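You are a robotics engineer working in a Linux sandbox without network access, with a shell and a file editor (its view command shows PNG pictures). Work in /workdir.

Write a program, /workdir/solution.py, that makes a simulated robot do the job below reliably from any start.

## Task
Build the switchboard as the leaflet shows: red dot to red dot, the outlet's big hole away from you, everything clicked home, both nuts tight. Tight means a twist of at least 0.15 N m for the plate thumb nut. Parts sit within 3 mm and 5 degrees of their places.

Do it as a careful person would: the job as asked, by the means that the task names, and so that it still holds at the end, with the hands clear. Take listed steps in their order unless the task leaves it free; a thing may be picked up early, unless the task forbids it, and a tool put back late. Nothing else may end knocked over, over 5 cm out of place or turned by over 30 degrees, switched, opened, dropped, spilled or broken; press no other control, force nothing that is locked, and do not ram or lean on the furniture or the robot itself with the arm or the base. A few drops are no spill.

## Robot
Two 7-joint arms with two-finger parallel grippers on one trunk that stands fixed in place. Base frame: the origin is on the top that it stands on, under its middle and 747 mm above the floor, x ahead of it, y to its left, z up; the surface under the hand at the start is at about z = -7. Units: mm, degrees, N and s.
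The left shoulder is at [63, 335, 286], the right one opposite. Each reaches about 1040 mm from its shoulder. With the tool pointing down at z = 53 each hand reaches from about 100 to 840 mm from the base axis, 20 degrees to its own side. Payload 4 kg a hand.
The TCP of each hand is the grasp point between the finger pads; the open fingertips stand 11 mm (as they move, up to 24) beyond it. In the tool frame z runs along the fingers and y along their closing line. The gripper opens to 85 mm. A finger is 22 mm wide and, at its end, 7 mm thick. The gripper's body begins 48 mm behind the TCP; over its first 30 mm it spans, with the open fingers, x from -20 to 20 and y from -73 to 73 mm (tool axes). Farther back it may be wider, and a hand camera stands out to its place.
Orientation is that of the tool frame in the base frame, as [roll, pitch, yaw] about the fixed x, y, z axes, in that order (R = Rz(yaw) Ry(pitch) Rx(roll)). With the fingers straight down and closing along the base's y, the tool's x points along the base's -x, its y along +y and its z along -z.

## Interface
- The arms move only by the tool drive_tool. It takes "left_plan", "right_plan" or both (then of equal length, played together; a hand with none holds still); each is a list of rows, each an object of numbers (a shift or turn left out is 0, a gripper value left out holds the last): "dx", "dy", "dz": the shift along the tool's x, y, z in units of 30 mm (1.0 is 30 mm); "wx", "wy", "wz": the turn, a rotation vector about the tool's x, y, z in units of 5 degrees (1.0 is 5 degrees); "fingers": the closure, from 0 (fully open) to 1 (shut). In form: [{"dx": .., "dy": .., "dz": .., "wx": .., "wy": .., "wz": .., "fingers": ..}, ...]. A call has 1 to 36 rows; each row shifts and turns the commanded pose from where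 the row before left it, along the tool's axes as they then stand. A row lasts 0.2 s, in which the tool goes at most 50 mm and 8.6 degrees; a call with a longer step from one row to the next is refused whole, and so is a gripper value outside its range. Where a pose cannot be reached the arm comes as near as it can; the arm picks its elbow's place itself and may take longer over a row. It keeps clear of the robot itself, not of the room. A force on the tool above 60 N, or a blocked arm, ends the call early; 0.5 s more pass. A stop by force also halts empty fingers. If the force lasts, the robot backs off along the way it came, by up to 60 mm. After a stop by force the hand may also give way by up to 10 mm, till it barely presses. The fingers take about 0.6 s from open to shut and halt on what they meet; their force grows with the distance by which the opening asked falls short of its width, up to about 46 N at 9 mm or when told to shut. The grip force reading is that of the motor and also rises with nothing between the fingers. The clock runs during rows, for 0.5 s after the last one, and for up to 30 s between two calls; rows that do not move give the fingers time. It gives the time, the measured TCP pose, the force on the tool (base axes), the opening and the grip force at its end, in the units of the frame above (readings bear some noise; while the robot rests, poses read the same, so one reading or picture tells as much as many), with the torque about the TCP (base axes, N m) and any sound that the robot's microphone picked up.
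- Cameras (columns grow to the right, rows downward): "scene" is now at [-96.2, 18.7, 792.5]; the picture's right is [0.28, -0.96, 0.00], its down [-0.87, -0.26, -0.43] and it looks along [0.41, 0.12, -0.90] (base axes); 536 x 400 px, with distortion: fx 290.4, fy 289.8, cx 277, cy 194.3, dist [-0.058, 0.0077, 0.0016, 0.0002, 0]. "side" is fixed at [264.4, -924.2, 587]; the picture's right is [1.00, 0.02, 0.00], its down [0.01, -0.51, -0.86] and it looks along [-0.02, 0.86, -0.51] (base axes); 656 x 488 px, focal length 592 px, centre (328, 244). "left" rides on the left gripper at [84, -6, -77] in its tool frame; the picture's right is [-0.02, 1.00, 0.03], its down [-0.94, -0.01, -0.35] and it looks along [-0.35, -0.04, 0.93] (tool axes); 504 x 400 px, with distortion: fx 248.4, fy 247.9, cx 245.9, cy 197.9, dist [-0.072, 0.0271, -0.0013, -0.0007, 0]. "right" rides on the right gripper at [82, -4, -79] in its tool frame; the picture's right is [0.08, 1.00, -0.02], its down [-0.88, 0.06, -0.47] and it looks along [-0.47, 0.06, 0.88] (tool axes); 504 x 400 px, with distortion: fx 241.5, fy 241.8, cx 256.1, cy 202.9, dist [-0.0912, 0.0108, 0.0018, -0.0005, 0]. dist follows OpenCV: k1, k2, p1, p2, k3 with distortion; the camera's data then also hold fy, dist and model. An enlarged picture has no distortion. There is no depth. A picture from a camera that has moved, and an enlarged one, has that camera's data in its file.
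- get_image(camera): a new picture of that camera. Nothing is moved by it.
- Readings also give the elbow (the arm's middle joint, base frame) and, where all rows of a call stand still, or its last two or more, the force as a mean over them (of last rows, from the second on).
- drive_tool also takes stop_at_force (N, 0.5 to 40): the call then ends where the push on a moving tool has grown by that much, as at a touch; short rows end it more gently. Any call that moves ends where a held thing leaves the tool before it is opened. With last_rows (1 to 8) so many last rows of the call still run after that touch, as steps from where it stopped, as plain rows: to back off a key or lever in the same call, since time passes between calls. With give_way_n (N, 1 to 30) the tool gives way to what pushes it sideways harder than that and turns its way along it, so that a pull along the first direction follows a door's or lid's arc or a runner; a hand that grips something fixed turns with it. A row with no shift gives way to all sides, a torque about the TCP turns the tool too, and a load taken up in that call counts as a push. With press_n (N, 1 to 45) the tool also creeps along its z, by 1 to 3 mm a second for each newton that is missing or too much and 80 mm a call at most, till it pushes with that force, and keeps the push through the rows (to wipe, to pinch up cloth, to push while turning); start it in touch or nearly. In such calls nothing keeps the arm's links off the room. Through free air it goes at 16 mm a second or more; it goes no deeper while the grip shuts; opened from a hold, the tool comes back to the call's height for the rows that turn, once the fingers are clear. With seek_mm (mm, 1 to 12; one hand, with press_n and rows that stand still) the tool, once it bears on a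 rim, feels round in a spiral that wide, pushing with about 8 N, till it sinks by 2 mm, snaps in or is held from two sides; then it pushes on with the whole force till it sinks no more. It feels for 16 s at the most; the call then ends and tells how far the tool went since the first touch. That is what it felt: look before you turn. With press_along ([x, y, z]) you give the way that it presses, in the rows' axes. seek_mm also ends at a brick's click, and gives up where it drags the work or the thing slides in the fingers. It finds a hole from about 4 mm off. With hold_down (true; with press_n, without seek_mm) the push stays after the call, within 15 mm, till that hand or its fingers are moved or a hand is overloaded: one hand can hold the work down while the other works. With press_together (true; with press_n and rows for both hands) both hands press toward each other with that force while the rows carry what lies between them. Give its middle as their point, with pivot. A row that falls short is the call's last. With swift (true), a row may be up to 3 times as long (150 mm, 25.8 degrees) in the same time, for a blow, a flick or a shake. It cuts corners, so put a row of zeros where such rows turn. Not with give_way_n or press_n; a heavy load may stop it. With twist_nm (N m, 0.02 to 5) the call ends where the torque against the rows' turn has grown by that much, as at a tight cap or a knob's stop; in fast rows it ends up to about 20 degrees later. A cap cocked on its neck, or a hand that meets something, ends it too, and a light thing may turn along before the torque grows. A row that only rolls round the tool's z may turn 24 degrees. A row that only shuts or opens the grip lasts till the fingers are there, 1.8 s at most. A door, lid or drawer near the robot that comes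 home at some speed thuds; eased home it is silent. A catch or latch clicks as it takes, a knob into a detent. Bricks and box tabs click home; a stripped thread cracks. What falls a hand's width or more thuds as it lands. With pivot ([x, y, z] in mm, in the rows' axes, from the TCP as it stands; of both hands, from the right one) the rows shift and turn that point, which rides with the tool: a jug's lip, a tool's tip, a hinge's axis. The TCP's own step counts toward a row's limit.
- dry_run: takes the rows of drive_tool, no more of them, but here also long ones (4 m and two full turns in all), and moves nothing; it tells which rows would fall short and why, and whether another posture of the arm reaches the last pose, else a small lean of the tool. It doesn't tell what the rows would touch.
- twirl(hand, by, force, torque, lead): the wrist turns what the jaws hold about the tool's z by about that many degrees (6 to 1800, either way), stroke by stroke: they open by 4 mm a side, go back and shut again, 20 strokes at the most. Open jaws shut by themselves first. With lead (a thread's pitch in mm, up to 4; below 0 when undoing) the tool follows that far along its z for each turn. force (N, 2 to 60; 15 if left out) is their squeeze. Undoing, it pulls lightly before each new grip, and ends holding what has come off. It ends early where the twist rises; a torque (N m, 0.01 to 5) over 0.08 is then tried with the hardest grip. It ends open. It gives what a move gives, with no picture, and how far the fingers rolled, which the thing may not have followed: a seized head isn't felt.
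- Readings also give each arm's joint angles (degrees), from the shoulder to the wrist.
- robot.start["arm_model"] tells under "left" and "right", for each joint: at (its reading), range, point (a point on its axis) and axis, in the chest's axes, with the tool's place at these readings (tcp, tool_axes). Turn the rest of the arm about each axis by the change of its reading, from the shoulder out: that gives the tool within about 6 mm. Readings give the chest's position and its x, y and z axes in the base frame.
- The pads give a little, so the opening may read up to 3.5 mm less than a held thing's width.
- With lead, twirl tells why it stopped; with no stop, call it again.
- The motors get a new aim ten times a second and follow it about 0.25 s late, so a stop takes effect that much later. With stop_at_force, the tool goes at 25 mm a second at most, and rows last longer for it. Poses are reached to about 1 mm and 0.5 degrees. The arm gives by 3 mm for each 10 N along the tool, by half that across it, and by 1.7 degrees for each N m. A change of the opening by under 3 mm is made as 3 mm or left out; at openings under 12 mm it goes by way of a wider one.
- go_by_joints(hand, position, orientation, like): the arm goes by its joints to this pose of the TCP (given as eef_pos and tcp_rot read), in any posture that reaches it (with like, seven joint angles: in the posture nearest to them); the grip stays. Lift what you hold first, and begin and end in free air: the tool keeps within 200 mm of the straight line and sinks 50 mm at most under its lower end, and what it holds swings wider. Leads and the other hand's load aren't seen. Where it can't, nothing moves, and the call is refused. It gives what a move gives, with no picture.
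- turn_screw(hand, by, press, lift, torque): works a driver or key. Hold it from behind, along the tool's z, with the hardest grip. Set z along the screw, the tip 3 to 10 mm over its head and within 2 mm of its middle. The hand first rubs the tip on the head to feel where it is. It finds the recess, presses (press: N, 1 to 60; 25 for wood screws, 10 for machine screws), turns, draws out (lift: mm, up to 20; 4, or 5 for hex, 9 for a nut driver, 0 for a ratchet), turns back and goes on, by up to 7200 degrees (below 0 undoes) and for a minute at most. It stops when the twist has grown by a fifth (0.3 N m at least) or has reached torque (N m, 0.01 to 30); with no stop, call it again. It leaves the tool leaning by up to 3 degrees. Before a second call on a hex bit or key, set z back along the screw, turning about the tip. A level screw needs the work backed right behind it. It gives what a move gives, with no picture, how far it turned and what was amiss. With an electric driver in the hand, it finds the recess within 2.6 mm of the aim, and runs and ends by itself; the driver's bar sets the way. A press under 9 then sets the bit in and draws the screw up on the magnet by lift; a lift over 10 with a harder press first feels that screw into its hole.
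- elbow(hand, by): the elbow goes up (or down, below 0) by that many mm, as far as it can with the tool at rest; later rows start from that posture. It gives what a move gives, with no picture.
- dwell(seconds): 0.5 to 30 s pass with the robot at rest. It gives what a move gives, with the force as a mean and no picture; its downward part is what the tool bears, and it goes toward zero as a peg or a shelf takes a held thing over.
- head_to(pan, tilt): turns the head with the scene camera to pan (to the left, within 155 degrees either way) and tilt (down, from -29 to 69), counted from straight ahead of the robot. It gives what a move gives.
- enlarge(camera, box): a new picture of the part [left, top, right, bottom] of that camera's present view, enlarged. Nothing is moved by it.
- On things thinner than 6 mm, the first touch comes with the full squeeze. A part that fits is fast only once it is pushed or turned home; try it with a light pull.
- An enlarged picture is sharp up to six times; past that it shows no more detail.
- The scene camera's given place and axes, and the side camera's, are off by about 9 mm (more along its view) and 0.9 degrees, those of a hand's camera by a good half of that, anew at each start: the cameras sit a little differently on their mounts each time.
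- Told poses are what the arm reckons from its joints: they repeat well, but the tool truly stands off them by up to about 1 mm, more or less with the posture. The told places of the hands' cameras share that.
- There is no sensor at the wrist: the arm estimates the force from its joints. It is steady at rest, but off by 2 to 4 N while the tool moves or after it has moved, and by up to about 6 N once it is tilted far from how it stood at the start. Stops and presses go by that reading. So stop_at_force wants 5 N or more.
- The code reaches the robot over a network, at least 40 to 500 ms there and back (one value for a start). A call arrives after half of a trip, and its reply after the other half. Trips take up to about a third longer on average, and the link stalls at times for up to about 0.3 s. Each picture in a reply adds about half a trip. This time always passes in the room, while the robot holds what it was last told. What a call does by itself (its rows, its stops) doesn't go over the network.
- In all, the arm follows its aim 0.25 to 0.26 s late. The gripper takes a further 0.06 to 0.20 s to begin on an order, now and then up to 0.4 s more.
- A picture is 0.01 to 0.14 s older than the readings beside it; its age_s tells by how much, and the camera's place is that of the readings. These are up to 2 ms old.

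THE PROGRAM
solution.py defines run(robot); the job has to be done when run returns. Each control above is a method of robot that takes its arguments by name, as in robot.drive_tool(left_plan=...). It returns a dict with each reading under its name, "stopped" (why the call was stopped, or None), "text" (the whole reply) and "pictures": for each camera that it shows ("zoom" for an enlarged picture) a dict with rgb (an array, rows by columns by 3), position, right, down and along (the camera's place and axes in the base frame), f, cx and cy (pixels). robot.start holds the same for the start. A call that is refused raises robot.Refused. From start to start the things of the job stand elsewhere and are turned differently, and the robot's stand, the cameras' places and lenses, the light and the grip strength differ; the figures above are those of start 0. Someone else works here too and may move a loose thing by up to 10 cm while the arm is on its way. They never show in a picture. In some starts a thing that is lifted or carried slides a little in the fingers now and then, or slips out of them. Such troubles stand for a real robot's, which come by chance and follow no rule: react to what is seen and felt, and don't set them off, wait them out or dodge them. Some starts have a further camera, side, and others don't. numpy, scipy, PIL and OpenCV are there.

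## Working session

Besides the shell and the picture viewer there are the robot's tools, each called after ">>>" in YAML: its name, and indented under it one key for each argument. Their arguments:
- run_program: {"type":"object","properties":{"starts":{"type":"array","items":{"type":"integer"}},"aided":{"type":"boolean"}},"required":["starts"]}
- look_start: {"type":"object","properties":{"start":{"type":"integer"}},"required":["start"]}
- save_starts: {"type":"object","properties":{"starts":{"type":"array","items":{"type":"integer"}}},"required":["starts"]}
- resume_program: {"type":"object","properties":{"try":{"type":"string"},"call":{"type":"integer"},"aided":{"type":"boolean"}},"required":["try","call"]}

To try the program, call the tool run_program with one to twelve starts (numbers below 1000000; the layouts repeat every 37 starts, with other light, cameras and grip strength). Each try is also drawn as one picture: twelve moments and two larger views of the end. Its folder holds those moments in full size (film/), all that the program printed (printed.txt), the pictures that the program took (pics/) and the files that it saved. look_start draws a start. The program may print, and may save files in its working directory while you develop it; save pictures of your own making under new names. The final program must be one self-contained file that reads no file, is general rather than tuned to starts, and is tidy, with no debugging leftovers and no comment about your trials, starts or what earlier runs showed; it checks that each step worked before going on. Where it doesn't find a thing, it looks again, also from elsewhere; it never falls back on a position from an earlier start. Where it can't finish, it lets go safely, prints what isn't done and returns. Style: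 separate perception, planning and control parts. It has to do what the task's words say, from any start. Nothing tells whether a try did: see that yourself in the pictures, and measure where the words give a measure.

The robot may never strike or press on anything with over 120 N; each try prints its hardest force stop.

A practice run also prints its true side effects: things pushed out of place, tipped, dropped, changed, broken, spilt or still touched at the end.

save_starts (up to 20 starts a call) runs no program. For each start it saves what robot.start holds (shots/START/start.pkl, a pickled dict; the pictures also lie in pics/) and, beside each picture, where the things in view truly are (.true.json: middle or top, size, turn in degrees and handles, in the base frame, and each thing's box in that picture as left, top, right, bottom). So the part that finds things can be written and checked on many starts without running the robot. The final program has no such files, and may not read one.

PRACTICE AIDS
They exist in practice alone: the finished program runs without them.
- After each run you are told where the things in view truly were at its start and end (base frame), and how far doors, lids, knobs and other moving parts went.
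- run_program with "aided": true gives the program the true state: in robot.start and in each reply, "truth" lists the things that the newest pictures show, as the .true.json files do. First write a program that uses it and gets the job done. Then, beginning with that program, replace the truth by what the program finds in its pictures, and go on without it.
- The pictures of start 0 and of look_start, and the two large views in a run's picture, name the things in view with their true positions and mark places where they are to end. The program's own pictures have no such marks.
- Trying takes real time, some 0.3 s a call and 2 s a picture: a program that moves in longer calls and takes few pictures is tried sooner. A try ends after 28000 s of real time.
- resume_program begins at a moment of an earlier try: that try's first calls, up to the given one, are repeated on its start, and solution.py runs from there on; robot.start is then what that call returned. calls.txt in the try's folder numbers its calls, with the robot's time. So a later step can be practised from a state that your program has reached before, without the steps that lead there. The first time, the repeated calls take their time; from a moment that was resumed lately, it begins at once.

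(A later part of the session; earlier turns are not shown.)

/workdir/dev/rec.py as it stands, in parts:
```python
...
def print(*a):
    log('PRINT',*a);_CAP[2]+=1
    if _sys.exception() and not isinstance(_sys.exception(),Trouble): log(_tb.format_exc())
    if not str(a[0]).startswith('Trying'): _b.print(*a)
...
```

>>> run_program:
  starts: [83,84,85,86,87,88,89,90]
  aided: true

```text
start 83: the program ran to its end; ended at 2403 s after 997 calls; force stops 0; side effects: none; picture: runs/044_start83/film.png
truly, at the start (base frame, mm): module grid middle [449.0, 275.0, 7.0], turned -95.0 degrees; face plate middle [492.0, -286.0, -3.0], turned 90.0 degrees; fuse module middle [196.0, 37.0, 4.0], turned 154.0 degrees; indicator module middle [100.0, 19.0, 4.0], turned -52.0 degrees; outlet module middle [303.0, 323.0, 7.0], turned 37.0 degrees; switch module middle [180.0, -385.0, 4.0], turned -137.0 degrees; switch module middle [217.0, 227.0, 4.0], turned 106.0 degrees; switch module middle [393.0, 359.0, 4.0], turned 24.0 degrees; switch module middle [373.0, 598.0, 4.0], turned -9.0 degrees; switch module middle [58.0, -148.0, 4.0], turned 120.0 degrees; bell push module middle [198.0, 438.0, 4.0], turned 104.0 degrees; fan regulator module middle [250.0, -151.0, 12.0], turned 123.0 degrees; fuse carrier middle [452.0, 32.0, 0.0], turned -117.0 degrees; regulator cap middle [300.0, 497.0, 0.0], turned -59.0 degrees; plate thumb nut middle [146.0, -89.0, 0.0], turned 160.0 degrees; plate thumb nut middle [139.0, 198.0, 0.0], turned 84.0 degrees
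truly, at the end (base frame, mm): module grid middle [283.0, 86.0, 40.0], turned -97.0 degrees; face plate middle [283.0, 86.0, 48.0], turned 83.0 degrees; fuse module middle [298.0, 208.0, 45.0], turned -97.0 degrees; indicator module middle [295.0, 186.0, 45.0], turned -97.0 degrees; outlet module middle [291.0, 153.0, 43.0], turned -97.0 degrees; switch module middle [279.0, 53.0, 45.0], turned -97.0 degrees; switch module middle [287.0, 119.0, 45.0], turned -97.0 degrees; switch module middle [285.0, 97.0, 45.0], turned -96.0 degrees; switch module middle [277.0, 31.0, 45.0], turned -97.0 degrees; switch module middle [282.0, 75.0, 45.0], turned -97.0 degrees; bell push module middle [274.0, 9.0, 45.0], turned -97.0 degrees; fan regulator module middle [270.0, -25.0, 48.0], turned 83.0 degrees; fuse carrier middle [298.0, 208.0, 68.0], turned -97.0 degrees; regulator cap middle [270.0, -25.0, 65.0], turned 57.0 degrees; plate thumb nut middle [264.0, -72.0, 59.0], turned 117.0 degrees; plate thumb nut middle [301.0, 245.0, 59.0], turned 54.0 degrees
The switchboard is built.

start 84: the program ran to its end; ended at 2348 s after 957 calls; force stops 1, the hardest at 60 N; side effects: none; picture: runs/044_start84/film.png
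truly, at the start (base frame, mm): module grid middle [449.0, -152.0, 5.0], turned 94.0 degrees; face plate middle [463.0, 271.0, 0.0], turned -78.0 degrees; fuse module middle [195.0, -347.0, 1.0], turned -68.0 degrees; indicator module middle [351.0, -343.0, 1.0], turned -70.0 degrees; outlet module middle [218.0, -42.0, 5.0], turned 86.0 degrees; switch module middle [303.0, -465.0, 1.0], turned -167.0 degrees; switch module middle [272.0, -234.0, 1.0], turned -1.0 degrees; switch module middle [373.0, 185.0, 1.0], turned -114.0 degrees; switch module middle [362.0, 258.0, 1.0], turned -12.0 degrees; switch module middle [305.0, 278.0, 1.0], turned 20.0 degrees; bell push module middle [241.0, 453.0, 1.0], turned -54.0 degrees; fan regulator module middle [303.0, 521.0, 10.0], turned 175.0 degrees; fuse carrier middle [158.0, -143.0, -2.0], turned -69.0 degrees; regulator cap middle [243.0, 271.0, -2.0], turned 132.0 degrees; plate thumb nut middle [83.0, -258.0, -2.0], turned 165.0 degrees; plate thumb nut middle [174.0, 82.0, -2.0], turned -158.0 degrees
truly, at the end (base frame, mm): module grid middle [291.0, 48.0, 37.0], turned -85.0 degrees; face plate middle [290.0, 49.0, 44.0], turned -85.0 degrees; fuse module middle [280.0, 167.0, 42.0], turned -85.0 degrees; indicator module middle [282.0, 146.0, 42.0], turned 95.0 degrees; outlet module middle [285.0, 113.0, 40.0], turned -85.0 degrees; switch module middle [294.0, 16.0, 42.0], turned -85.0 degrees; switch module middle [292.0, 38.0, 42.0], turned -85.0 degrees; switch module middle [288.0, 81.0, 42.0], turned -85.0 degrees; switch module middle [290.0, 59.0, 42.0], turned -85.0 degrees; switch module middle [296.0, -6.0, 42.0], turned -85.0 degrees; bell push module middle [298.0, -27.0, 42.0], turned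 -85.0 degrees; fan regulator module middle [300.0, -60.0, 45.0], turned 95.0 degrees; fuse carrier middle [280.0, 167.0, 64.0], turned -85.0 degrees; regulator cap middle [300.0, -60.0, 61.0], turned 99.0 degrees; plate thumb nut middle [304.0, -105.0, 56.0], turned 179.0 degrees; plate thumb nut middle [276.0, 204.0, 56.0], turned -62.0 degrees
The switchboard is built.

start 85: the program ran to its end; ended at 2119 s after 932 calls; force stops 0; side effects: none; picture: runs/044_start85/film.png
truly, at the start (base frame, mm): module grid middle [424.0, 163.0, 5.0], turned -101.0 degrees; face plate middle [379.0, -240.0, 5.0], turned -104.0 degrees; fuse module middle [161.0, 261.0, 2.0], turned -137.0 degrees; indicator module middle [478.0, -201.0, 2.0], turned 173.0 degrees; outlet module middle [262.0, -451.0, 6.0], turned -17.0 degrees; switch module middle [135.0, -478.0, 2.0], turned 159.0 degrees; switch module middle [215.0, 390.0, 2.0], turned -118.0 degrees; switch module middle [349.0, 232.0, 2.0], turned 76.0 degrees; switch module middle [183.0, -297.0, 2.0], turned -51.0 degrees; switch module middle [549.0, 175.0, 2.0], turned -65.0 degrees; bell push module middle [160.0, 5.0, 2.0], turned 37.0 degrees; fan regulator module middle [264.0, 485.0, 11.0], turned -28.0 degrees; fuse carrier middle [135.0, -77.0, -2.0], turned -127.0 degrees; regulator cap middle [198.0, -430.0, -1.0], turned -117.0 degrees; plate thumb nut middle [97.0, 112.0, -1.0], turned -66.0 degrees; plate thumb nut middle [259.0, -348.0, -1.0], turned 159.0 degrees
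truly, at the end (base frame, mm): module grid middle [255.0, -31.0, 42.0], turned -95.0 degrees; face plate middle [256.0, -31.0, 51.0], turned -96.0 degrees; fuse module middle [269.0, 103.0, 48.0], turned -95.0 degrees; indicator module middle [266.0, 78.0, 47.0], turned -96.0 degrees; outlet module middle [262.0, 42.0, 46.0], turned -95.0 degrees; switch module middle [252.0, -68.0, 48.0], turned -96.0 degrees; switch module middle [250.0, -92.0, 48.0], turned -95.0 degrees; switch module middle [259.0, 5.0, 48.0], turned -96.0 degrees; switch module middle [257.0, -19.0, 48.0], turned -95.0 degrees; switch module middle [254.0, -43.0, 48.0], turned -96.0 degrees; bell push module middle [247.0, -116.0, 48.0], turned -95.0 degrees; fan regulator module middle [244.0, -153.0, 51.0], turned 85.0 degrees; fuse carrier middle [269.0, 103.0, 73.0], turned -95.0 degrees; regulator cap middle [244.0, -153.0, 70.0], turned -123.0 degrees; plate thumb nut middle [273.0, 144.0, 63.0], turned 132.0 degrees; plate thumb nut middle [238.0, -204.0, 63.0], turned -83.0 degrees
The switchboard is built.

start 86: the program ran to its end; ended at 2020 s after 940 calls; force stops 0; side effects: none; picture: runs/044_start86/film.png
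truly, at the start (base frame, mm): module grid middle [435.0, 46.0, 10.0], turned -88.0 degrees; face plate middle [446.0, -442.0, 12.0], turned -80.0 degrees; fuse module middle [131.0, -194.0, 9.0], turned -21.0 degrees; indicator module middle [83.0, -49.0, 9.0], turned -139.0 degrees; outlet module middle [233.0, 189.0, 12.0], turned -34.0 degrees; switch module middle [208.0, -592.0, 9.0], turned -72.0 degrees; switch module middle [472.0, -197.0, 9.0], turned -98.0 degrees; switch module middle [347.0, 50.0, 9.0], turned 1.0 degrees; switch module middle [272.0, 61.0, 9.0], turned -157.0 degrees; switch module middle [272.0, -517.0, 9.0], turned 112.0 degrees; bell push module middle [202.0, -174.0, 9.0], turned -179.0 degrees; fan regulator module middle [194.0, -278.0, 17.0], turned 98.0 degrees; fuse carrier middle [341.0, -511.0, 5.0], turned -95.0 degrees; regulator cap middle [491.0, -322.0, 6.0], turned -159.0 degrees; plate thumb nut middle [144.0, -485.0, 6.0], turned -160.0 degrees; plate thumb nut middle [117.0, -614.0, 6.0], turned -30.0 degrees
truly, at the end (base frame, mm): module grid middle [294.0, -234.0, 46.0], turned -90.0 degrees; face plate middle [294.0, -234.0, 54.0], turned 90.0 degrees; fuse module middle [295.0, -109.0, 52.0], turned 90.0 degrees; indicator module middle [294.0, -131.0, 51.0], turned 90.0 degrees; outlet module middle [294.0, -166.0, 49.0], turned -90.0 degrees; switch module middle [294.0, -291.0, 51.0], turned -90.0 degrees; switch module middle [294.0, -200.0, 52.0], turned -90.0 degrees; switch module middle [294.0, -222.0, 52.0], turned -91.0 degrees; switch module middle [294.0, -268.0, 51.0], turned -90.0 degrees; switch module middle [294.0, -245.0, 51.0], turned -90.0 degrees; bell push module middle [294.0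, -314.0, 51.0], turned -90.0 degrees; fan regulator module middle [293.0, -348.0, 54.0], turned 90.0 degrees; fuse carrier middle [295.0, -109.0, 74.0], turned -90.0 degrees; regulator cap middle [293.0, -348.0, 72.0], turned 140.0 degrees; plate thumb nut middle [294.0, -71.0, 66.0], turned -118.0 degrees; plate thumb nut middle [293.0, -396.0, 66.0], turned -67.0 degrees
The switchboard is built.

start 87: the program ran to its end; ended at 2134 s after 882 calls; force stops 0; side effects: none; picture: runs/044_start87/film.png
truly, at the start (base frame, mm): module grid middle [452.0, 179.0, 13.0], turned -86.0 degrees; face plate middle [469.0, -248.0, 13.0], turned -81.0 degrees; fuse module middle [217.0, 313.0, 10.0], turned -137.0 degrees; indicator module middle [337.0, 263.0, 10.0], turned -114.0 degrees; outlet module middle [200.0, -137.0, 14.0], turned -130.0 degrees; switch module middle [256.0, -523.0, 10.0], turned 163.0 degrees; switch module middle [290.0, 364.0, 10.0], turned 116.0 degrees; switch module middle [182.0, -446.0, 10.0], turned -149.0 degrees; switch module middle [381.0, 478.0, 10.0], turned -54.0 degrees; switch module middle [388.0, 123.0, 10.0], turned -179.0 degrees; bell push module middle [482.0, -499.0, 10.0], turned 161.0 degrees; fan regulator module middle [97.0, 171.0, 19.0], turned 0.0 degrees; fuse carrier middle [288.0, -325.0, 6.0], turned -67.0 degrees; regulator cap middle [164.0, -36.0, 7.0], turned 116.0 degrees; plate thumb nut middle [144.0, 205.0, 7.0], turned -123.0 degrees; plate thumb nut middle [276.0, -400.0, 7.0], turned -53.0 degrees
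truly, at the end (base frame, mm): module grid middle [308.0, -47.0, 49.0], turned -89.0 degrees; face plate middle [308.0, -47.0, 57.0], turned -89.0 degrees; fuse module middle [305.0, 82.0, 54.0], turned -89.0 degrees; indicator module middle [306.0, 59.0, 54.0], turned -89.0 degrees; outlet module middle [306.0, 24.0, 52.0], turned -89.0 degrees; switch module middle [309.0, -82.0, 54.0], turned -89.0 degrees; switch module middle [308.0, -35.0, 54.0], turned -88.0 degrees; switch module middle [309.0, -59.0, 54.0], turned -88.0 degrees; switch module middle [310.0, -106.0, 54.0], turned -89.0 degrees; switch module middle [308.0, -12.0, 54.0], turned -88.0 degrees; bell push module middle [311.0, -129.0, 54.0], turned -89.0 degrees; fan regulator module middle [311.0, -164.0, 57.0], turned 92.0 degrees; fuse carrier middle [305.0, 82.0, 78.0], turned -89.0 degrees; regulator cap middle [311.0, -164.0, 75.0], turned 128.0 degrees; plate thumb nut middle [303.0, 121.0, 69.0], turned 97.0 degrees; plate thumb nut middle [312.0, -215.0, 69.0], turned 135.0 degrees
The switchboard is built.

start 88: the program ran to its end; ended at 2266 s after 975 calls; force stops 0; side effects: none; picture: runs/044_start88/film.png
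truly, at the start (base frame, mm): module grid middle [456.0, 214.0, 1.0], turned 90.0 degrees; face plate middle [403.0, -176.0, 7.0], turned 84.0 degrees; fuse module middle [25.0, -443.0, 8.0], turned -37.0 degrees; indicator module middle [276.0, -422.0, 8.0], turned 27.0 degrees; outlet module middle [21.0, 170.0, 12.0], turned -48.0 degrees; switch module middle [249.0, 226.0, 8.0], turned 64.0 degrees; switch module middle [106.0, 25.0, 8.0], turned -16.0 degrees; switch module middle [215.0, -289.0, 8.0], turned 138.0 degrees; switch module middle [166.0, 372.0, 8.0], turned -109.0 degrees; bell push module middle [404.0, 461.0, 8.0], turned 47.0 degrees; fan regulator module middle [1.0, -188.0, 17.0], turned 60.0 degrees; fuse carrier middle [209.0, -440.0, 4.0], turned -79.0 degrees; regulator cap middle [131.0, 258.0, 5.0], turned -73.0 degrees; plate thumb nut middle [48.0, -63.0, 5.0], turned 160.0 degrees; plate thumb nut middle [248.0, -529.0, 5.0], turned -151.0 degrees; leaflet middle [625.0, 14.0, 121.0], turned -84.0 degrees
truly, at the end (base frame, mm): module grid middle [235.0, -20.0, 47.0], turned -91.0 degrees; face plate middle [235.0, -21.0, 55.0], turned 89.0 degrees; fuse module middle [237.0, 110.0, 53.0], turned -91.0 degrees; indicator module middle [237.0, 86.0, 52.0], turned -91.0 degrees; outlet module middle [236.0, 51.0, 50.0], turned -91.0 degrees; switch module middle [235.0, 15.0, 53.0], turned -91.0 degrees; switch module middle [235.0, -32.0, 53.0], turned -91.0 degrees; switch module middle [235.0, -8.0, 53.0], turned -91.0 degrees; switch module middle [234.0, -80.0, 53.0], turned -91.0 degrees; switch module middle [234.0, -56.0, 53.0], turned -91.0 degrees; bell push module middle [233.0, -103.0, 53.0], turned -91.0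 degrees; fan regulator module middle [232.0, -139.0, 56.0], turned 89.0 degrees; fuse carrier middle [237.0, 110.0, 77.0], turned -91.0 degrees; regulator cap middle [232.0, -139.0, 74.0], turned 3.0 degrees; plate thumb nut middle [237.0, 150.0, 67.0], turned -146.0 degrees; plate thumb nut middle [232.0, -190.0, 67.0], turned -158.0 degrees
The switchboard is built.

start 89: the program ran to its end; ended at 2192 s after 1002 calls; force stops 0; side effects: none; picture: runs/044_start89/film.png
truly, at the start (base frame, mm): module grid middle [409.0, -181.0, 11.0], turned -88.0 degrees; face plate middle [443.0, 241.0, 11.0], turned -93.0 degrees; fuse module middle [407.0, 538.0, 8.0], turned -177.0 degrees; indicator module middle [250.0, -237.0, 8.0], turned -88.0 degrees; outlet module middle [36.0, 170.0, 12.0], turned -110.0 degrees; switch module middle [145.0, 269.0, 8.0], turned 14.0 degrees; switch module middle [321.0, 424.0, 8.0], turned 103.0 degrees; switch module middle [115.0, 161.0, 8.0], turned -102.0 degrees; switch module middle [341.0, 341.0, 8.0], turned -128.0 degrees; switch module middle [314.0, -230.0, 8.0], turned -27.0 degrees; bell push module middle [259.0, 400.0, 8.0], turned -150.0 degrees; fan regulator module middle [152.0, -12.0, 17.0], turned 79.0 degrees; fuse carrier middle [501.0, -163.0, 4.0], turned 157.0 degrees; regulator cap middle [175.0, -65.0, 5.0], turned 176.0 degrees; plate thumb nut middle [204.0, -207.0, 5.0], turned 96.0 degrees; plate thumb nut middle [157.0, -281.0, 5.0], turned 73.0 degrees
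truly, at the end (base frame, mm): module grid middle [286.0, 33.0, 46.0], turned -91.0 degrees; face plate middle [287.0, 34.0, 53.0], turned -91.0 degrees; fuse module middle [289.0, 159.0, 51.0], turned 89.0 degrees; indicator module middle [289.0, 136.0, 50.0], turned 89.0 degrees; outlet module middle [288.0, 102.0, 49.0], turned -91.0 degrees; switch module middle [287.0, 45.0, 51.0], turned -91.0 degrees; switch module middle [286.0, -24.0, 51.0], turned -91.0 degrees; switch module middle [287.0, 67.0, 51.0], turned -91.0 degrees; switch module middle [286.0, -1.0, 51.0], turned -91.0 degrees; switch module middle [286.0, 22.0, 51.0], turned -91.0 degrees; bell push module middle [285.0, -47.0, 51.0], turned -91.0 degrees; fan regulator module middle [284.0, -81.0, 54.0], turned 89.0 degrees; fuse carrier middle [289.0, 159.0, 74.0], turned 89.0 degrees; regulator cap middle [284.0, -81.0, 71.0], turned -156.0 degrees; plate thumb nut middle [289.0, 196.0, 65.0], turned -5.0 degrees; plate thumb nut middle [282.0, -130.0, 65.0], turned -96.0 degrees
The switchboard is built.

start 90: the program ran to its end; ended at 2095 s after 909 calls; force stops 0; side effects: none; picture: runs/044_start90/film.png
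truly, at the start (base frame, mm): module grid middle [435.0, 59.0, 6.0], turned -89.0 degrees; face plate middle [426.0, -325.0, 3.0], turned 85.0 degrees; fuse module middle [72.0, 198.0, 3.0], turned -63.0 degrees; indicator module middle [301.0, 174.0, 3.0], turned 64.0 degrees; outlet module middle [344.0, 104.0, 6.0], turned 170.0 degrees; switch module middle [331.0, -531.0, 3.0], turned -107.0 degrees; switch module middle [172.0, -519.0, 3.0], turned 55.0 degrees; switch module middle [373.0, 33.0, 3.0], turned -13.0 degrees; switch module middle [353.0, 337.0, 3.0], turned 125.0 degrees; switch module middle [222.0, 336.0, 3.0], turned 100.0 degrees; bell push module middle [130.0, -402.0, 3.0], turned 112.0 degrees; fan regulator module middle [333.0, -470.0, 11.0], turned -80.0 degrees; fuse carrier middle [132.0, -197.0, -1.0], turned -139.0 degrees; regulator cap middle [511.0, 138.0, 0.0], turned 142.0 degrees; plate thumb nut middle [221.0, -504.0, 0.0], turned -76.0 degrees; plate thumb nut middle [174.0, -302.0, 0.0], turned 68.0 degrees
truly, at the end (base frame, mm): module grid middle [301.0, -160.0, 39.0], turned -89.0 degrees; face plate middle [300.0, -160.0, 47.0], turned 91.0 degrees; fuse module middle [298.0, -37.0, 45.0], turned -89.0 degrees; indicator module middle [298.0, -59.0, 44.0], turned -89.0 degrees; outlet module middle [299.0, -93.0, 42.0], turned -89.0 degrees; switch module middle [300.0, -149.0, 45.0], turned -89.0 degrees; switch module middle [301.0, -171.0, 45.0], turned -89.0 degrees; switch module middle [300.0, -126.0, 44.0], turned -88.0 degrees; switch module middle [302.0, -193.0, 44.0], turned -89.0 degrees; switch module middle [302.0, -215.0, 45.0], turned -89.0 degrees; bell push module middle [303.0, -238.0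, 45.0], turned -89.0 degrees; fan regulator module middle [303.0, -271.0, 47.0], turned 91.0 degrees; fuse carrier middle [298.0, -37.0, 67.0], turned 91.0 degrees; regulator cap middle [303.0, -271.0, 64.0], turned 114.0 degrees; plate thumb nut middle [304.0, -318.0, 58.0], turned -150.0 degrees; plate thumb nut middle [296.0, 1.0, 58.0], turned -104.0 degrees
The switchboard is built.
```

```bash
cd /workdir && grep -h PRINT runs/044*/out.txt | grep -v built | cut -c1-140; echo; grep -n -i "force on the tool\|60 N\|overload\|backed" runs/044_start84/out.txt | cut -c1-300; grep -n -i "force stop\|overload" runs/044_start84/calls.txt | head; head -3 runs/044_start84/calls.txt; grep -h END runs/044*/out.txt
```

```text
[1013 c484] PRINT Trying again: the fingers didn't get the switch.

191:[737 c337]   .. stopped in row 15 (right hand): the force on the tool changed by as much as was asked; the commanded pose now lies on the row's line, as far along as the tool got
203:[775 c353]   .. stopped in row 14 (right hand): the force on the tool changed by as much as was asked; the commanded pose now lies on the row's line, as far along as the tool got
218:[808 c371]   .. stopped in row 9 (right hand): the force on the tool changed by as much as was asked; the commanded pose now lies on the row's line, as far along as the tool got
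225:[820 c378]   .. stopped in row 1 (right hand): the force on the tool passed its limit at 60 N (the readings are from after the stop); the commanded pose is now the measured one
238:[864 c396]   .. stopped in row 15 (right hand): the force on the tool changed by as much as was asked; the commanded pose now lies on the row's line, as far along as the tool got
254:[899 c415]   .. stopped in row 11 (right hand): the force on the tool changed by as much as was asked; the commanded pose now lies on the row's line, as far along as the tool got
273:[943 c437]   .. stopped in row 7 (right hand): the force on the tool changed by as much as was asked; the commanded pose now lies on the row's line, as far along as the tool got
311:[1047 c485]   .. stopped in row 8 (left hand): the force on the tool changed by as much as was asked; the commanded pose now lies on the row's line, as far along as the tool got
344:[1162 c531]   .. stopped in row 9 (left hand): the force on the tool changed by as much as was asked; the commanded pose now lies on the row's line, as far along as the tool got
360:[1199 c549]   .. stopped in row 14 (left hand): the force on the tool changed by as much as was asked; the commanded pose now lies on the row's line, as far along as the tool got
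384:[1266 c581]   .. stopped in row 15 (left hand): the force on the tool changed by as much as was asked; the commanded pose now lies on the row's line, as far along as the tool got
399:[1306 c602]   .. stopped in row 9 (left hand): the force on the tool changed by as much as was asked; the commanded pose now lies on the row's line, as far along as the tool got
435:[1403 c648]   .. stopped in row 9 (right hand): the force on the tool changed by as much as was asked; the commanded pose now lies on the row's line, as far along as the tool got
455:[1460 c673]   .. stopped in row 15 (left hand): the force on the tool changed by as much as was asked; the commanded pose now lies on the row's line, as far along as the tool got
472:[1497 c693]   .. stopped in row 8 (left hand): the force on the tool changed by as much as was asked; the commanded pose now lies on the row's line, as far along as the tool got
489:[1539 c713]   .. stopped in row 15 (left hand): the force on the tool changed by as much as was asked; the commanded pose now lies on the row's line, as far along as the tool got
505:[1576 c733]   .. stopped in row 8 (left hand): the force on the tool changed by as much as was asked; the commanded pose now lies on the row's line, as far along as the tool got
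524:[1618 c755]   .. stopped in row 9 (left hand): the force on the tool changed by as much as was asked; the commanded pose now lies on the row's line, as far along as the tool got
580:[1768 c830]   .. stopped in row 13 (right hand): the force on the tool changed by as much as was asked; the commanded pose now lies on the row's line, as far along as the tool got
598:[1828 c856]   .. stopped in row 6 (left hand): the force on the tool changed by as much as was asked; the commanded pose now lies on the row's line, as far along as the tool got
619:[1889 c883]   .. stopped in row 10 (right hand): the force on the tool changed by as much as was asked; the commanded pose now lies on the row's line, as far along as the tool got
649:[2121 c919]   .. stopped in row 14 (left hand): the force on the tool changed by as much as was asked; the commanded pose now lies on the row's line, as far along as the tool got
664:[2151 c937]   .. stopped in row 10 (left hand): the force on the tool changed by as much as was asked; the commanded pose now lies on the row's line, as far along as the tool got
1 0.2 s get_image
2 0.8 s get_image
3 2.6 s drive_tool
[2403 c997] END rss 269 cpu 109
[2348 c957] END rss 277 cpu 109
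[2118 c932] END rss 279 cpu 105
[2020 c940] END rss 280 cpu 108
[2134 c882] END rss 267 cpu 93
[2266 c975] END rss 258 cpu 104
[2192 c1002] END rss 271 cpu 121
[2095 c909] END rss 271 cpu 100
```

```bash
cd /workdir && sed -n 208,229p runs/044_start84/out.txt | cut -c1-220; grep -h "pressed [0-9]" runs/044*/out.txt runs/034*/out.txt runs/033*/out.txt | awk '{print $4}' | sort | uniq -c; grep -c "passed its limit" runs/0[2-4]*/out.txt | grep -v ":0"
```

```text
[782 c357]  mv right travel 12 [ 397.3 -436.3   88.1] err [ 0.3 -0.6 -0.1] 0.04 [-32  30  -9 116  -7  40 129]
[783 c359] confirm [ 0.4 -0.1  0. ] [ 0.   0.1 -0.2] m 0.65 s 1.00 T [-0.6  0.9  0.1] tilt 0
[785 c360]  mv right trim 1 [ 397.3 -436.    61.1] err [-0.1 -0.3 -0.1] 0.26 [-32  33  -9 117  -6  36 130]
[790 c362] grip -0.2 [ 0.2 -0.   0.1] [-0.2 -2.8  0.8] 44.0
[793 c364]  mv right rise 1 [ 397.8 -436.6   58.6] err [ 0.4 -0.8  0.4] 0.24 [-32  34  -9 117  -6  35 129]
[801 c366]  mv right travel 32 [278.6 160.2 107. ] err [-0.7 -1.8 -0. ] 0.25 [ 63  37   1  95 -11  39  41]
[801 c367] load [0.5 0.  0.3] [-0.  -0.5  0. ] m 0.39 s 0.99 T [-1.  -0.2 -0.4] tilt 0
[801 c368] align grid [ 0.1 -0.2  0. ] 0.0 0.83 223
[805 c370]  mv right trim 1 [279.5 161.   86. ] err [ 0.3 -0.  -0.2] 0.30 [ 63  38   1  96 -11  35  42]
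[805 c370] trimmed [ 0.3 -0.  17.5] [ 0.  -0.3  0.1]
[808 c371]   .. stopped in row 9 (right hand): the force on the tool changed by as much as was asked; the commanded pose now lies on the row's line, as far along as the tool got
[808 c371] felt [-0.3  0.3 10.4] [ 1.1 -3.5  1.8] [0.3 0.2 0.1]
[812 c373] pressed 22 [-1.4  0.8  3.8]
[815 c375] pressed 34 [-1.3  0.8  3.5]
[818 c376]   .. heard: snap
[819 c377] pressed 45 [-2.1  0.6 -2.2]
[819 c377] ACCEPT fuse
[820 c378]   .. stopped in row 1 (right hand): the force on the tool passed its limit at 60 N (the readings are from after the stop); the commanded pose is now the measured one
[822 c379]  mv right rise 1 [277.7 163.  122.2] err [ 0.  -0.1  0.4] 0.14 [ 61  35   0  95 -10  39  40]
[822 c379] ADVANCE indicator [ 351.  -342.9    1.3] rss 254 cpu 66
[822 c379] move indicator right 13.6 [ 396.  -406.     5.7] lean 28 w 37 57 togo 0.0
[830 c381]  mv right travel 18 [ 343.4 -330.4   72.2] err [-2.1 -0.3 -0.8] 0.58 [ 55  32  34 140  35  18  49]
    261 22
    105 34
      7 45
runs/044_start84/out.txt:1
```

```bash
cd /workdir && f=$(grep -l "didn't get the switch" runs/044*/out.txt); echo $f; n=$(grep -n "didn't get the switch" $f | cut -d: -f1); sed -n $((n-8)),$((n+16))p $f | grep -v " mv " | cut -c1-200
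```

```text
runs/044_start83/out.txt
[987 c471] move switch left 14.6 [ 180.  -238.     7.5] lean 28 w 38 58 togo 0.0
[1001 c477] confirm [-0.5 -0.7 -0. ] [-0.  -0.1 -0.2] m 0.79 s 0.99 T [ 0.5  0.3 -0.8] tilt 90
[1011 c483] grip -37.9 [0.4 0.5 0.6] [ 0.6 -1.4 -0.3] 33.4
[1013 c484] PRINT Trying again: the fingers didn't get the switch.
[1037 c500] still nut 0.55
[1037 c500] still nut 0.72
[1037 c500] still bell push 0.46
[1037 c500] odd [100.1 139.8  -7.7] 0.84
[1037 c500] odd [-37.6 334.1  -7.7] 0.26
[1037 c500] odd [-52.2 246.3  -7.7] 0.2
[1037 c500] odd [211.1 -89.6   3.3] 0.19
[1037 c500] odd [-59.5 182.9  -7.7] 0.18
[1037 c500] odd [244.3 -39.1  43.3] 0.18
[1037 c500] odd [-67.  117.2  -7.7] 0.17
```

```bash
cd /workdir && sed -n 370,380p runs/044_start84/calls.txt; cat > solution.py <<'E'
import numpy as np
from scipy.spatial.transform import Rotation
def run(robot):
    def show(n,r): print(n,r['time'],r['right_eef_pos'],r['right_tcp_rot'],r['right_ft_force'],r['right_moment'],r['right_width'],r.get('stopped'),r.get('heard'))
    r=robot.start;show('start',r)
    down=(-np.array([0,0,1.])@Rotation.from_euler('xyz',r['right_tcp_rot'],degrees=True).as_matrix()).tolist()
    for k in range(3):
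        show('ease',robot.drive_tool(right_plan=[{'dx':0.}]*3,press_n=4,press_along=down))
    show('open',robot.drive_tool(right_plan=[{'fingers':1-57/85},{'dx':0.}]))
E
```

```text
370 805.2 s drive_tool
371 807.9 s drive_tool
372 810.2 s drive_tool
373 811.6 s drive_tool
374 813.9 s drive_tool
375 815.3 s drive_tool
376 817.6 s drive_tool
377 819.0 s drive_tool
378 820.5 s drive_tool
379 822.3 s drive_tool
380 825.9 s dry_run
```

>>> resume_program:
  try: "044_start84"
  call: 376
  aided: true

```text
start 84: the program ran to its end; ended at 824 s after 4 calls; force stops 0; side effects: none; picture: runs/045_start84/film.png
truly, at the start (base frame, mm): module grid middle [449.0, -152.0, 5.0], turned 94.0 degrees; face plate middle [463.0, 271.0, 0.0], turned -78.0 degrees; fuse module middle [195.0, -347.0, 1.0], turned -68.0 degrees; indicator module middle [351.0, -343.0, 1.0], turned -70.0 degrees; outlet module middle [218.0, -42.0, 5.0], turned 86.0 degrees; switch module middle [303.0, -465.0, 1.0], turned -167.0 degrees; switch module middle [272.0, -234.0, 1.0], turned -1.0 degrees; switch module middle [373.0, 185.0, 1.0], turned -114.0 degrees; switch module middle [362.0, 258.0, 1.0], turned -12.0 degrees; switch module middle [305.0, 278.0, 1.0], turned 20.0 degrees; bell push module middle [241.0, 453.0, 1.0], turned -54.0 degrees; fan regulator module middle [303.0, 521.0, 10.0], turned 175.0 degrees; fuse carrier middle [158.0, -143.0, -2.0], turned -69.0 degrees; regulator cap middle [243.0, 271.0, -2.0], turned 132.0 degrees; plate thumb nut middle [83.0, -258.0, -2.0], turned 165.0 degrees; plate thumb nut middle [174.0, 82.0, -2.0], turned -158.0 degrees
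truly, at the end (base frame, mm): module grid middle [290.0, 49.0, 37.0], turned -85.0 degrees; face plate middle [463.0, 271.0, 0.0], turned -78.0 degrees; fuse module middle [280.0, 168.0, 42.0], turned -85.0 degrees; indicator module middle [351.0, -343.0, 1.0], turned -70.0 degrees; outlet module middle [218.0, -42.0, 5.0], turned 86.0 degrees; switch module middle [303.0, -465.0, 1.0], turned -167.0 degrees; switch module middle [272.0, -234.0, 1.0], turned -1.0 degrees; switch module middle [373.0, 185.0, 1.0], turned -114.0 degrees; switch module middle [362.0, 258.0, 1.0], turned -12.0 degrees; switch module middle [305.0, 278.0, 1.0], turned 20.0 degrees; bell push module middle [241.0, 453.0, 1.0], turned -54.0 degrees; fan regulator module middle [303.0, 521.0, 10.0], turned 175.0 degrees; fuse carrier middle [158.0, -143.0, -2.0], turned -69.0 degrees; regulator cap middle [243.0, 271.0, -2.0], turned 132.0 degrees; plate thumb nut middle [83.0, -258.0, -2.0], turned 165.0 degrees; plate thumb nut middle [174.0, 82.0, -2.0], turned -158.0 degrees
start 817.6 [280.6, 163.1, 66.8] [179.5, -12.7, 95.3] [-4.6, -13.3, 44.0] [-0.16, 0.46, 0.27] 36.7 None snap
ease 819.0 [280.3, 162.8, 66.9] [179.5, -12.3, 95.2] [1.0, 0.5, 4.9] [0.09, 0.16, 0.25] 36.7 None None
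ease 820.5 [279.9, 162.0, 67.0] [179.5, -12.2, 95.2] [1.1, 0.9, 3.4] [0.09, 0.21, 0.18] 36.7 None None
ease 822.0 [280.0, 162.0, 67.0] [179.5, -12.1, 95.2] [0.4, 0.0, 3.9] [0.08, 0.2, 0.19] 36.7 None None
open 823.6 [280.2, 161.2, 64.8] [180.0, -11.5, 95.1] [-0.6, 0.0, -0.1] [-0.11, 0.06, 0.09] 57.5 None None
```

```bash
cd /workdir && sed -i 's/range(3)/range(1)/' solution.py && cat >> solution.py <<'E'
    show('dwell',robot.dwell(seconds=1))
    robot.get_image(camera='right')
E
```

```text
(no output)
```

>>> resume_program:
  try: "044_start84"
  call: 376
  aided: true

```text
start 84: the program ran to its end; ended at 823 s after 4 calls; force stops 1, the hardest at 60 N; side effects: none; picture: runs/046_start84/film.png
truly, at the start (base frame, mm): module grid middle [449.0, -152.0, 5.0], turned 94.0 degrees; face plate middle [463.0, 271.0, 0.0], turned -78.0 degrees; fuse module middle [195.0, -347.0, 1.0], turned -68.0 degrees; indicator module middle [351.0, -343.0, 1.0], turned -70.0 degrees; outlet module middle [218.0, -42.0, 5.0], turned 86.0 degrees; switch module middle [303.0, -465.0, 1.0], turned -167.0 degrees; switch module middle [272.0, -234.0, 1.0], turned -1.0 degrees; switch module middle [373.0, 185.0, 1.0], turned -114.0 degrees; switch module middle [362.0, 258.0, 1.0], turned -12.0 degrees; switch module middle [305.0, 278.0, 1.0], turned 20.0 degrees; bell push module middle [241.0, 453.0, 1.0], turned -54.0 degrees; fan regulator module middle [303.0, 521.0, 10.0], turned 175.0 degrees; fuse carrier middle [158.0, -143.0, -2.0], turned -69.0 degrees; regulator cap middle [243.0, 271.0, -2.0], turned 132.0 degrees; plate thumb nut middle [83.0, -258.0, -2.0], turned 165.0 degrees; plate thumb nut middle [174.0, 82.0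, -2.0], turned -158.0 degrees
truly, at the end (base frame, mm): module grid middle [289.0, 49.0, 37.0], turned -85.0 degrees; face plate middle [463.0, 271.0, 0.0], turned -78.0 degrees; fuse module middle [278.0, 168.0, 43.0], turned -85.0 degrees; indicator module middle [351.0, -343.0, 1.0], turned -70.0 degrees; outlet module middle [218.0, -42.0, 5.0], turned 86.0 degrees; switch module middle [303.0, -465.0, 1.0], turned -167.0 degrees; switch module middle [272.0, -234.0, 1.0], turned -1.0 degrees; switch module middle [373.0, 185.0, 1.0], turned -114.0 degrees; switch module middle [362.0, 258.0, 1.0], turned -12.0 degrees; switch module middle [305.0, 278.0, 1.0], turned 20.0 degrees; bell push module middle [241.0, 453.0, 1.0], turned -54.0 degrees; fan regulator module middle [303.0, 521.0, 10.0], turned 175.0 degrees; fuse carrier middle [158.0, -143.0, -2.0], turned -69.0 degrees; regulator cap middle [243.0, 271.0, -2.0], turned 132.0 degrees; plate thumb nut middle [83.0, -258.0, -2.0], turned 165.0 degrees; plate thumb nut middle [174.0, 82.0, -2.0], turned -158.0 degrees
start 817.6 [280.6, 163.1, 66.8] [179.5, -12.7, 95.3] [-4.6, -13.3, 44.0] [-0.16, 0.46, 0.27] 36.7 None snap
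ease 819.0 [280.3, 162.8, 66.9] [179.5, -12.3, 95.2] [1.0, 0.5, 4.9] [0.09, 0.16, 0.25] 36.7 None None
open 820.5 [278.4, 163.2, 67.5] [-179.9, -12.4, 95.6] [0.3, -0.2, 0.8] [-0.07, 0.05, 0.06] 57.5 stopped in row 1 (right hand): the force on the tool passed its limit at 60 N (the readings are from after the stop); the commanded pose is now the measured one None
dwell 822.3 [278.6, 163.2, 67.5] [-179.9, -12.4, 95.6] [0.2, 0.1, 0.3] [-0.08, 0.05, 0.05] 37.5 None None
```

```bash
cd /workdir && sed -i "s/\[{'dx':0.}\]\*3,press_n=4/[{'dx':0.}]*7,press_n=4/" solution.py && grep -n press_n solution.py
```

```text
8:        show('ease',robot.drive_tool(right_plan=[{'dx':0.}]*7,press_n=4,press_along=down))
```

>>> resume_program:
  try: "044_start84"
  call: 376
  aided: true

```text
start 84: the program ran to its end; ended at 824 s after 4 calls; force stops 0; side effects: none; picture: runs/047_start84/film.png
truly, at the start (base frame, mm): module grid middle [449.0, -152.0, 5.0], turned 94.0 degrees; face plate middle [463.0, 271.0, 0.0], turned -78.0 degrees; fuse module middle [195.0, -347.0, 1.0], turned -68.0 degrees; indicator module middle [351.0, -343.0, 1.0], turned -70.0 degrees; outlet module middle [218.0, -42.0, 5.0], turned 86.0 degrees; switch module middle [303.0, -465.0, 1.0], turned -167.0 degrees; switch module middle [272.0, -234.0, 1.0], turned -1.0 degrees; switch module middle [373.0, 185.0, 1.0], turned -114.0 degrees; switch module middle [362.0, 258.0, 1.0], turned -12.0 degrees; switch module middle [305.0, 278.0, 1.0], turned 20.0 degrees; bell push module middle [241.0, 453.0, 1.0], turned -54.0 degrees; fan regulator module middle [303.0, 521.0, 10.0], turned 175.0 degrees; fuse carrier middle [158.0, -143.0, -2.0], turned -69.0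 degrees; regulator cap middle [243.0, 271.0, -2.0], turned 132.0 degrees; plate thumb nut middle [83.0, -258.0, -2.0], turned 165.0 degrees; plate thumb nut middle [174.0, 82.0, -2.0], turned -158.0 degrees
truly, at the end (base frame, mm): module grid middle [290.0, 49.0, 37.0], turned -85.0 degrees; face plate middle [463.0, 271.0, 0.0], turned -78.0 degrees; fuse module middle [279.0, 168.0, 42.0], turned -85.0 degrees; indicator module middle [351.0, -343.0, 1.0], turned -70.0 degrees; outlet module middle [218.0, -42.0, 5.0], turned 86.0 degrees; switch module middle [303.0, -465.0, 1.0], turned -167.0 degrees; switch module middle [272.0, -234.0, 1.0], turned -1.0 degrees; switch module middle [373.0, 185.0, 1.0], turned -114.0 degrees; switch module middle [362.0, 258.0, 1.0], turned -12.0 degrees; switch module middle [305.0, 278.0, 1.0], turned 20.0 degrees; bell push module middle [241.0, 453.0, 1.0], turned -54.0 degrees; fan regulator module middle [303.0, 521.0, 10.0], turned 175.0 degrees; fuse carrier middle [158.0, -143.0, -2.0], turned -69.0 degrees; regulator cap middle [243.0, 271.0, -2.0], turned 132.0 degrees; plate thumb nut middle [83.0, -258.0, -2.0], turned 165.0 degrees; plate thumb nut middle [174.0, 82.0, -2.0], turned -158.0 degrees
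start 817.6 [280.6, 163.1, 66.8] [179.5, -12.7, 95.3] [-4.6, -13.3, 44.0] [-0.16, 0.46, 0.27] 36.7 None snap
ease 819.8 [280.1, 162.3, 66.9] [179.5, -12.2, 95.2] [1.2, 0.6, 3.4] [0.13, 0.23, 0.26] 36.7 None None
open 821.3 [279.3, 161.4, 63.5] [-180.0, -11.6, 95.1] [0.9, -0.4, 1.6] [-0.13, 0.24, 0.2] 57.5 None None
dwell 823.1 [279.2, 161.4, 63.6] [-180.0, -11.6, 95.1] [1.0, -0.4, 1.6] [-0.13, 0.24, 0.2] 57.5 None None
```

```bash
cd /workdir && cat src/f_survey.py src/k_kin.py
```

```text
class Plan:
    """The table as seen from above, put together from several views."""

    CELL = 2.0
    CORNER = np.float32([-300, -1150])
    SHAPE = (680, 1150)
    BANDS = [np.s_[row:row + 40] for row in range(0, 680, 40)]

    def __init__(self, views, level):
        self.level = level
        shares = self.blend(views, self.points(level + 12), lambda view: [view.colours.table, view.colours.wood, 1])
        self.table, self.wood, self.other = shares[0], shares[1], shares[2] - shares[0] - shares[1]
        self.bare = self._bare(views)
        self.top = self.footprint(self.points()[largest_piece(self.bare)][::7])

    @classmethod
    def cells(cls, points):
        """Row and column of points."""
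        return (np.asarray(points)[..., :2] - cls.CORNER) / cls.CELL

    @classmethod
    def at(cls, layer, points):
        """What a layer holds under points."""
        cells = np.clip(cls.cells(points) + 0.5, 0, np.subtract(cls.SHAPE, 1)).astype(int)
        return layer[cells[..., 0], cells[..., 1]]

    @classmethod
    def points(cls, z=0.0):
        x, y = np.indices(cls.SHAPE, np.float32) * cls.CELL + cls.CORNER[:, None, None]
        return np.dstack([x, y, np.full_like(x, z)])

    @classmethod
    def footprint(cls, points):
        mask = np.zeros(cls.SHAPE, np.uint8)
        fill_hull(mask, cls.cells(points)[:, ::-1], 1)
        return mask > 0

    @classmethod
    def depth_in(cls, mask):
        """How many mm each cell lies inside a mask."""
        return cv2.distanceTransform(mask.astype(np.uint8), cv2.DIST_L2, 5) * cls.CELL

    @classmethod
    def grown(cls, mask, by):
        """A mask grown by so many mm, or shrunk if that is below 0."""
        return cls.depth_in(~mask) <= by if by > 0 else cls.depth_in(mask) > -by

    @classmethod
    def blend(cls, views, points, layers_of):
        """What layers of the views show at these points, trusting steep views most; 0 where unseen."""
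        sums = None
        for view in views:
            clear = view.clear.astype(np.float32)
            image = np.dstack([layer * clear for layer in layers_of(view)] + [clear])
            sums = np.zeros((*cls.SHAPE, image.shape[2]), np.float32) if sums is None else sums
            for rows in cls.BANDS:
                pixels = view.project(points[rows])
                weight = view.shows(pixels, 1) * unit(view.eye - points[rows])[..., 2] ** 8
                sums[rows] += view.sample(image, pixels) * weight[..., None]
            view.forget()
        *totals, trust = cv2.split(sums)
        return [np.where(trust > 0.02, total / (trust + 1e-9), 0) for total in totals]

    def _bare(self, views):
        """Where any view shows the bare table."""
        points = self.points(self.level)
        seen = np.zeros(self.SHAPE, bool)
        for view in views:
            table = ndimage.binary_erosion(view.colours.table > 0.7, np.ones((2, 2)))
            for rows in self.BANDS:
                pixels, steep = view.project(points[rows]), unit(view.eye - points[rows])[..., 2] > 0.45
                seen[rows] |= view.pick(table, pixels) & view.shows(pixels, 1) & steep
            view.forget()
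        return self.grown(self.grown(seen, -4), 4)

    def locate(self, kind, ground, taken=()):
        """The pose, at height 0, at which a long thing's top view best matches what lies on some ground."""
        free = ground.copy()
        for part in taken:
            free &= ~self.footprint(part.corners)
        layers = [cv2.pyrDown(layer * free) for layer in (self.table, self.wood, self.other)]
        half = int(kind.size[0] / self.CELL / 4) + 8
        best = (-np.inf, None)
        for yaw in np.arange(-180.0, 0.0, 1.5):
            drawing = np.zeros((4 * half + 1,) * 2, np.uint8)
            for solid in kind.solids:
                cells = apply(turn(z=yaw), solid.corners)[:, 1::-1] / self.CELL + 2 * half
                fill_hull(drawing, cells, 1 if solid.colour == "wood" else 2)
            solid, around = drawing > 0, self.grown(drawing > 0, 14) & (drawing == 0)
            patterns = [around / around.sum(), (drawing == 1) / solid.sum(), (drawing == 2) / solid.sum()]
            score = sum(cv2.filter2D(layer, -1, 4 * cv2.pyrDown(pattern), borderType=cv2.BORDER_CONSTANT)
                        for layer, pattern in zip(layers, patterns)) - 1
            if score.max() > best[0]:
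                cell = np.unravel_index(score.argmax(), score.shape)
                best = (score.max(), shift(*(self.CORNER + 2 * self.CELL * np.array(cell))) @ turn(z=yaw))
        return best[1]

    def furniture(self, known):
        """Heights of what isn't of the kit: rests, leaflet, clutter, the wall and the robot's trunk."""
        explained = ~self.grown(self.top, -15)
        for corners in [part.corners for part in known] + [solid.corners for solid in TRUNK]:
            explained |= self.footprint(corners)
        explained = self.grown(explained, 5)
        x = self.points()[..., 0]
        beyond = self.depth_in(~self.top)
        wall = (beyond > 0) & (x > x[self.top].max() - 200)
        heights = np.where(wall, 700, np.clip(2 * (beyond - 100), 0, 250)).astype(np.float32)
        heights[(self.wood > 0.4) & ~explained] = 11
        bulky = self.grown(self.grown(~self.bare & ~explained & (x > 200), -30), 45) & ~self.bare
        pieces, count = ndimage.label(bulky & ~explained)
        for piece in range(1, count + 1):
            heights = np.maximum(heights, self._bulk_heights(self.points()[pieces == piece]))
        return stand_on(heights + np.float32(self.level), np.eye(4), TRUNK)

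    def _bulk_heights(self, points):
        """A wide thing is taken to slope up from its front edge, like the leaflet; a small one is a lump."""
        area = self.grown(self.footprint(points), 6)
        if np.ptp(points[:, 1]) < 250:
            return area * np.float32(100 if len(points) > 700 else 0)
        normals = np.array([turn(z=angle)[:3, 0] for angle in range(-50, 51)])
        reach = points @ normals.T
        front = np.percentile(reach, 0.5, axis=0)
        best = np.argmax(np.sum(reach < front + 10, axis=0))
        return (area * np.clip(1.6 * (self.points() @ normals[best] - front[best] + 10), 0, 280)).astype(np.float32)


def largest_piece(mask):
    pieces, _ = ndimage.label(mask)
    return pieces == np.argmax(np.bincount(pieces.ravel())[1:]) + 1


def stand_on(heights, pose, solids):
    """Raises a plan of heights to the tops of these solids."""
    for solid in solids:
        corners = apply(pose, solid.corners)
        cells = Plan.cells(corners)
        low = np.maximum(cells.min(axis=0).astype(int), 0)
        high = np.maximum(cells.max(axis=0).astype(int) + 2, 0)
        patch = heights[low[0]:high[0], low[1]:high[1]]
        if patch.size:
            tops = np.full(patch.shape, -np.inf, np.float32)
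            fill_hull(tops, (cells - low)[:, ::-1], float(corners[:, 2].max()))
            np.maximum(patch, tops, out=patch)
    return heights


def red_dot_first(views, part):
    """A long part's pose, turned so that its red dot is where the views show it; face down if they show none."""
    dot = next(solid for solid in part.kind.solids if solid.colour == "red").corners.mean(axis=0)
    ring = np.array([turn(z=angle)[:3, 0] for angle in range(0, 360, 30)])

    def redness(pose):
        steps = []
        for view in views:
            pixels = view.project(apply(pose, dot + np.array([2.0, 7.0])[:, None, None] * ring))
            if view.shows(pixels, 1).all():
                inner, outer = np.median(view.sample(view.colours.green + view.colours.blue / 2, pixels), axis=1)
                steps.append(outer - inner)
        return np.percentile(steps, 75) if steps else 0.1

    pose = max((part.pose, part.pose @ turn(z=180)), key=redness)
    return pose if redness(pose) > 0.04 else part.pose @ shift(*2 * part.kind.middle) @ turn(x=180)


# =============================================================================
# Planning
# =============================================================================

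class ArmModel:
    """Kinematics of one arm, from the model that the robot tells."""

    SWIVELS = np.radians([0.0, 15, -15, 30, -30])[:, None]

    def __init__(self, model, chest):
        self.low, self.high = np.array(model["range"], float).T
        self.points, self.axes = np.zeros((7, 3)), np.zeros((7, 3))
        frame = chest.copy()
        for i, (point, axis) in enumerate(zip(np.array(model["point"]), np.array(model["axis"]))):
            self.points[i], self.axes[i] = apply(frame, point), unit(frame[:3, :3] @ axis)
            frame = frame @ shift(*point) @ turn(*(-axis * model["at"][i])) @ shift(*-point)
        tool = shift(*model["tcp"])
        tool[:3, :3] = Rotation.from_matrix(np.array(model["tool_axes"]).T).as_matrix()
        self.tool = frame @ tool
        self.shoulder = np.array([*self.points[0, :2], self.points[1, 2]])
        self.upper, self.fore = np.diff(self.points[[1, 3, 5], 2])
        self.hand = self.tool[2, 3] - self.points[5, 2]
        self.signs = np.sign(self.axes.sum(axis=1))

    def forward(self, postures):
        """Tool poses for rows of joint angles."""
        frames = np.eye(4)
        for point, axis, angles in zip(self.points, self.axes, postures.T):
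            frames = frames @ turns(np.outer(angles, axis), point) @ shift(*-point)
        return frames @ self.tool

    def postures(self, poses):
        """For each tool pose the easiest elbow-up posture and its strain, which is inf out of reach."""
        reach = (poses[:, :3, 3] - self.hand * poses[:, :3, 2] - self.shoulder)[:, None]
        span, along = norm(reach)[..., None], unit(reach)
        foot = (self.upper ** 2 - self.fore ** 2 + span ** 2) / (2 * span)
        above = unit(UP - along * along[..., 2:])
        out = above * np.cos(self.SWIVELS) + np.cross(along, above) * np.sin(self.SWIVELS)
        elbow = foot * along + np.sqrt(np.maximum(self.upper ** 2 - foot ** 2, 1.0)) * out
        upper, fore = unit(elbow), unit(reach - elbow)
        hinge = unit(np.cross(upper, fore))
        shoulder = self._zyz(np.stack([np.cross(hinge, upper), hinge, upper], -1))
        shoulder = np.where(np.abs(shoulder[..., 2:]) > 90, shoulder * [1, -1, 1] + [180, 0, 180], shoulder)
        wrist = np.stack([np.cross(hinge, fore), hinge, fore], -2) @ poses[:, None, :3, :3] @ self.tool[:3, :3].T
        bend = angle_between(upper, fore)[..., None]
        postures = wrap(np.concatenate([shoulder, bend, self._zyz(wrist)], -1) * self.signs)
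        strain = self.strain(postures) + self._crowding(elbow, reach)
        return postures[np.arange(len(poses)), strain.argmin(axis=1)], strain.min(axis=1)

    def strain(self, postures):
        """How awkward postures are: near a stop, nearly stretched, or with twisted links."""
        room = np.minimum(postures - self.low, self.high - postures)
        room[..., 3] = np.minimum(room[..., 3] * 3, (postures[..., 3] - 14) / 1.5)
        room[..., 5] = np.minimum(room[..., 5], postures[..., 5] - 10)
        margin = room.min(axis=-1)
        twist = 0.3 * np.abs(postures[..., 2]) + 0.1 * np.abs(postures[..., 4])
        return np.where(margin < 1.5, np.inf, 3 * np.maximum(0, 20 - margin) + twist)

    def _crowding(self, elbow, reach):
        """The strain of links near the head's post or the other arm, as they are or with the elbow at its highest."""
        links = [0.8 * elbow, *(elbow + share * (reach - elbow) for share in (0, 0.33, 0.67, 1))]
        x, y, z = np.moveaxis(self.shoulder + links, -1, 0)
        to_post, to_arm = np.hypot(x - 10 + z / 4, y), np.hypot(x - self.shoulder[0], y + self.shoulder[1]) - 20
        distance = np.minimum(to_post, to_arm).min(axis=0)
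        distance = np.minimum(distance, distance[:, :1])
        return np.where(distance < 115, np.inf, np.maximum(170 - distance, 0))

    def elbow_height(self, posture):
        return self.shoulder[2] + self.upper * np.cos(np.radians(posture[1]))

    @staticmethod
    def stretched(posture):
        """A like posture with the hand pointing down, well away from the column."""
        return np.array([posture[0] - posture[2] / 2, 22, 0, 108, 0, 50, posture[6]])

    @staticmethod
    def effort(before, after):
        """About how many seconds it takes from one posture to another."""
        return np.max(np.abs(after - before) / [25, 25, 80, 25, 40, 40, 40], axis=-1)

    @staticmethod
    def _zyz(frames):
        return np.degrees(np.stack([np.arctan2(frames[..., 1, 2], frames[..., 0, 2]),
                                    np.arccos(np.clip(frames[..., 2, 2], -1, 1)),
                                    np.arctan2(frames[..., 2, 1], -frames[..., 2, 0])], -1))
```

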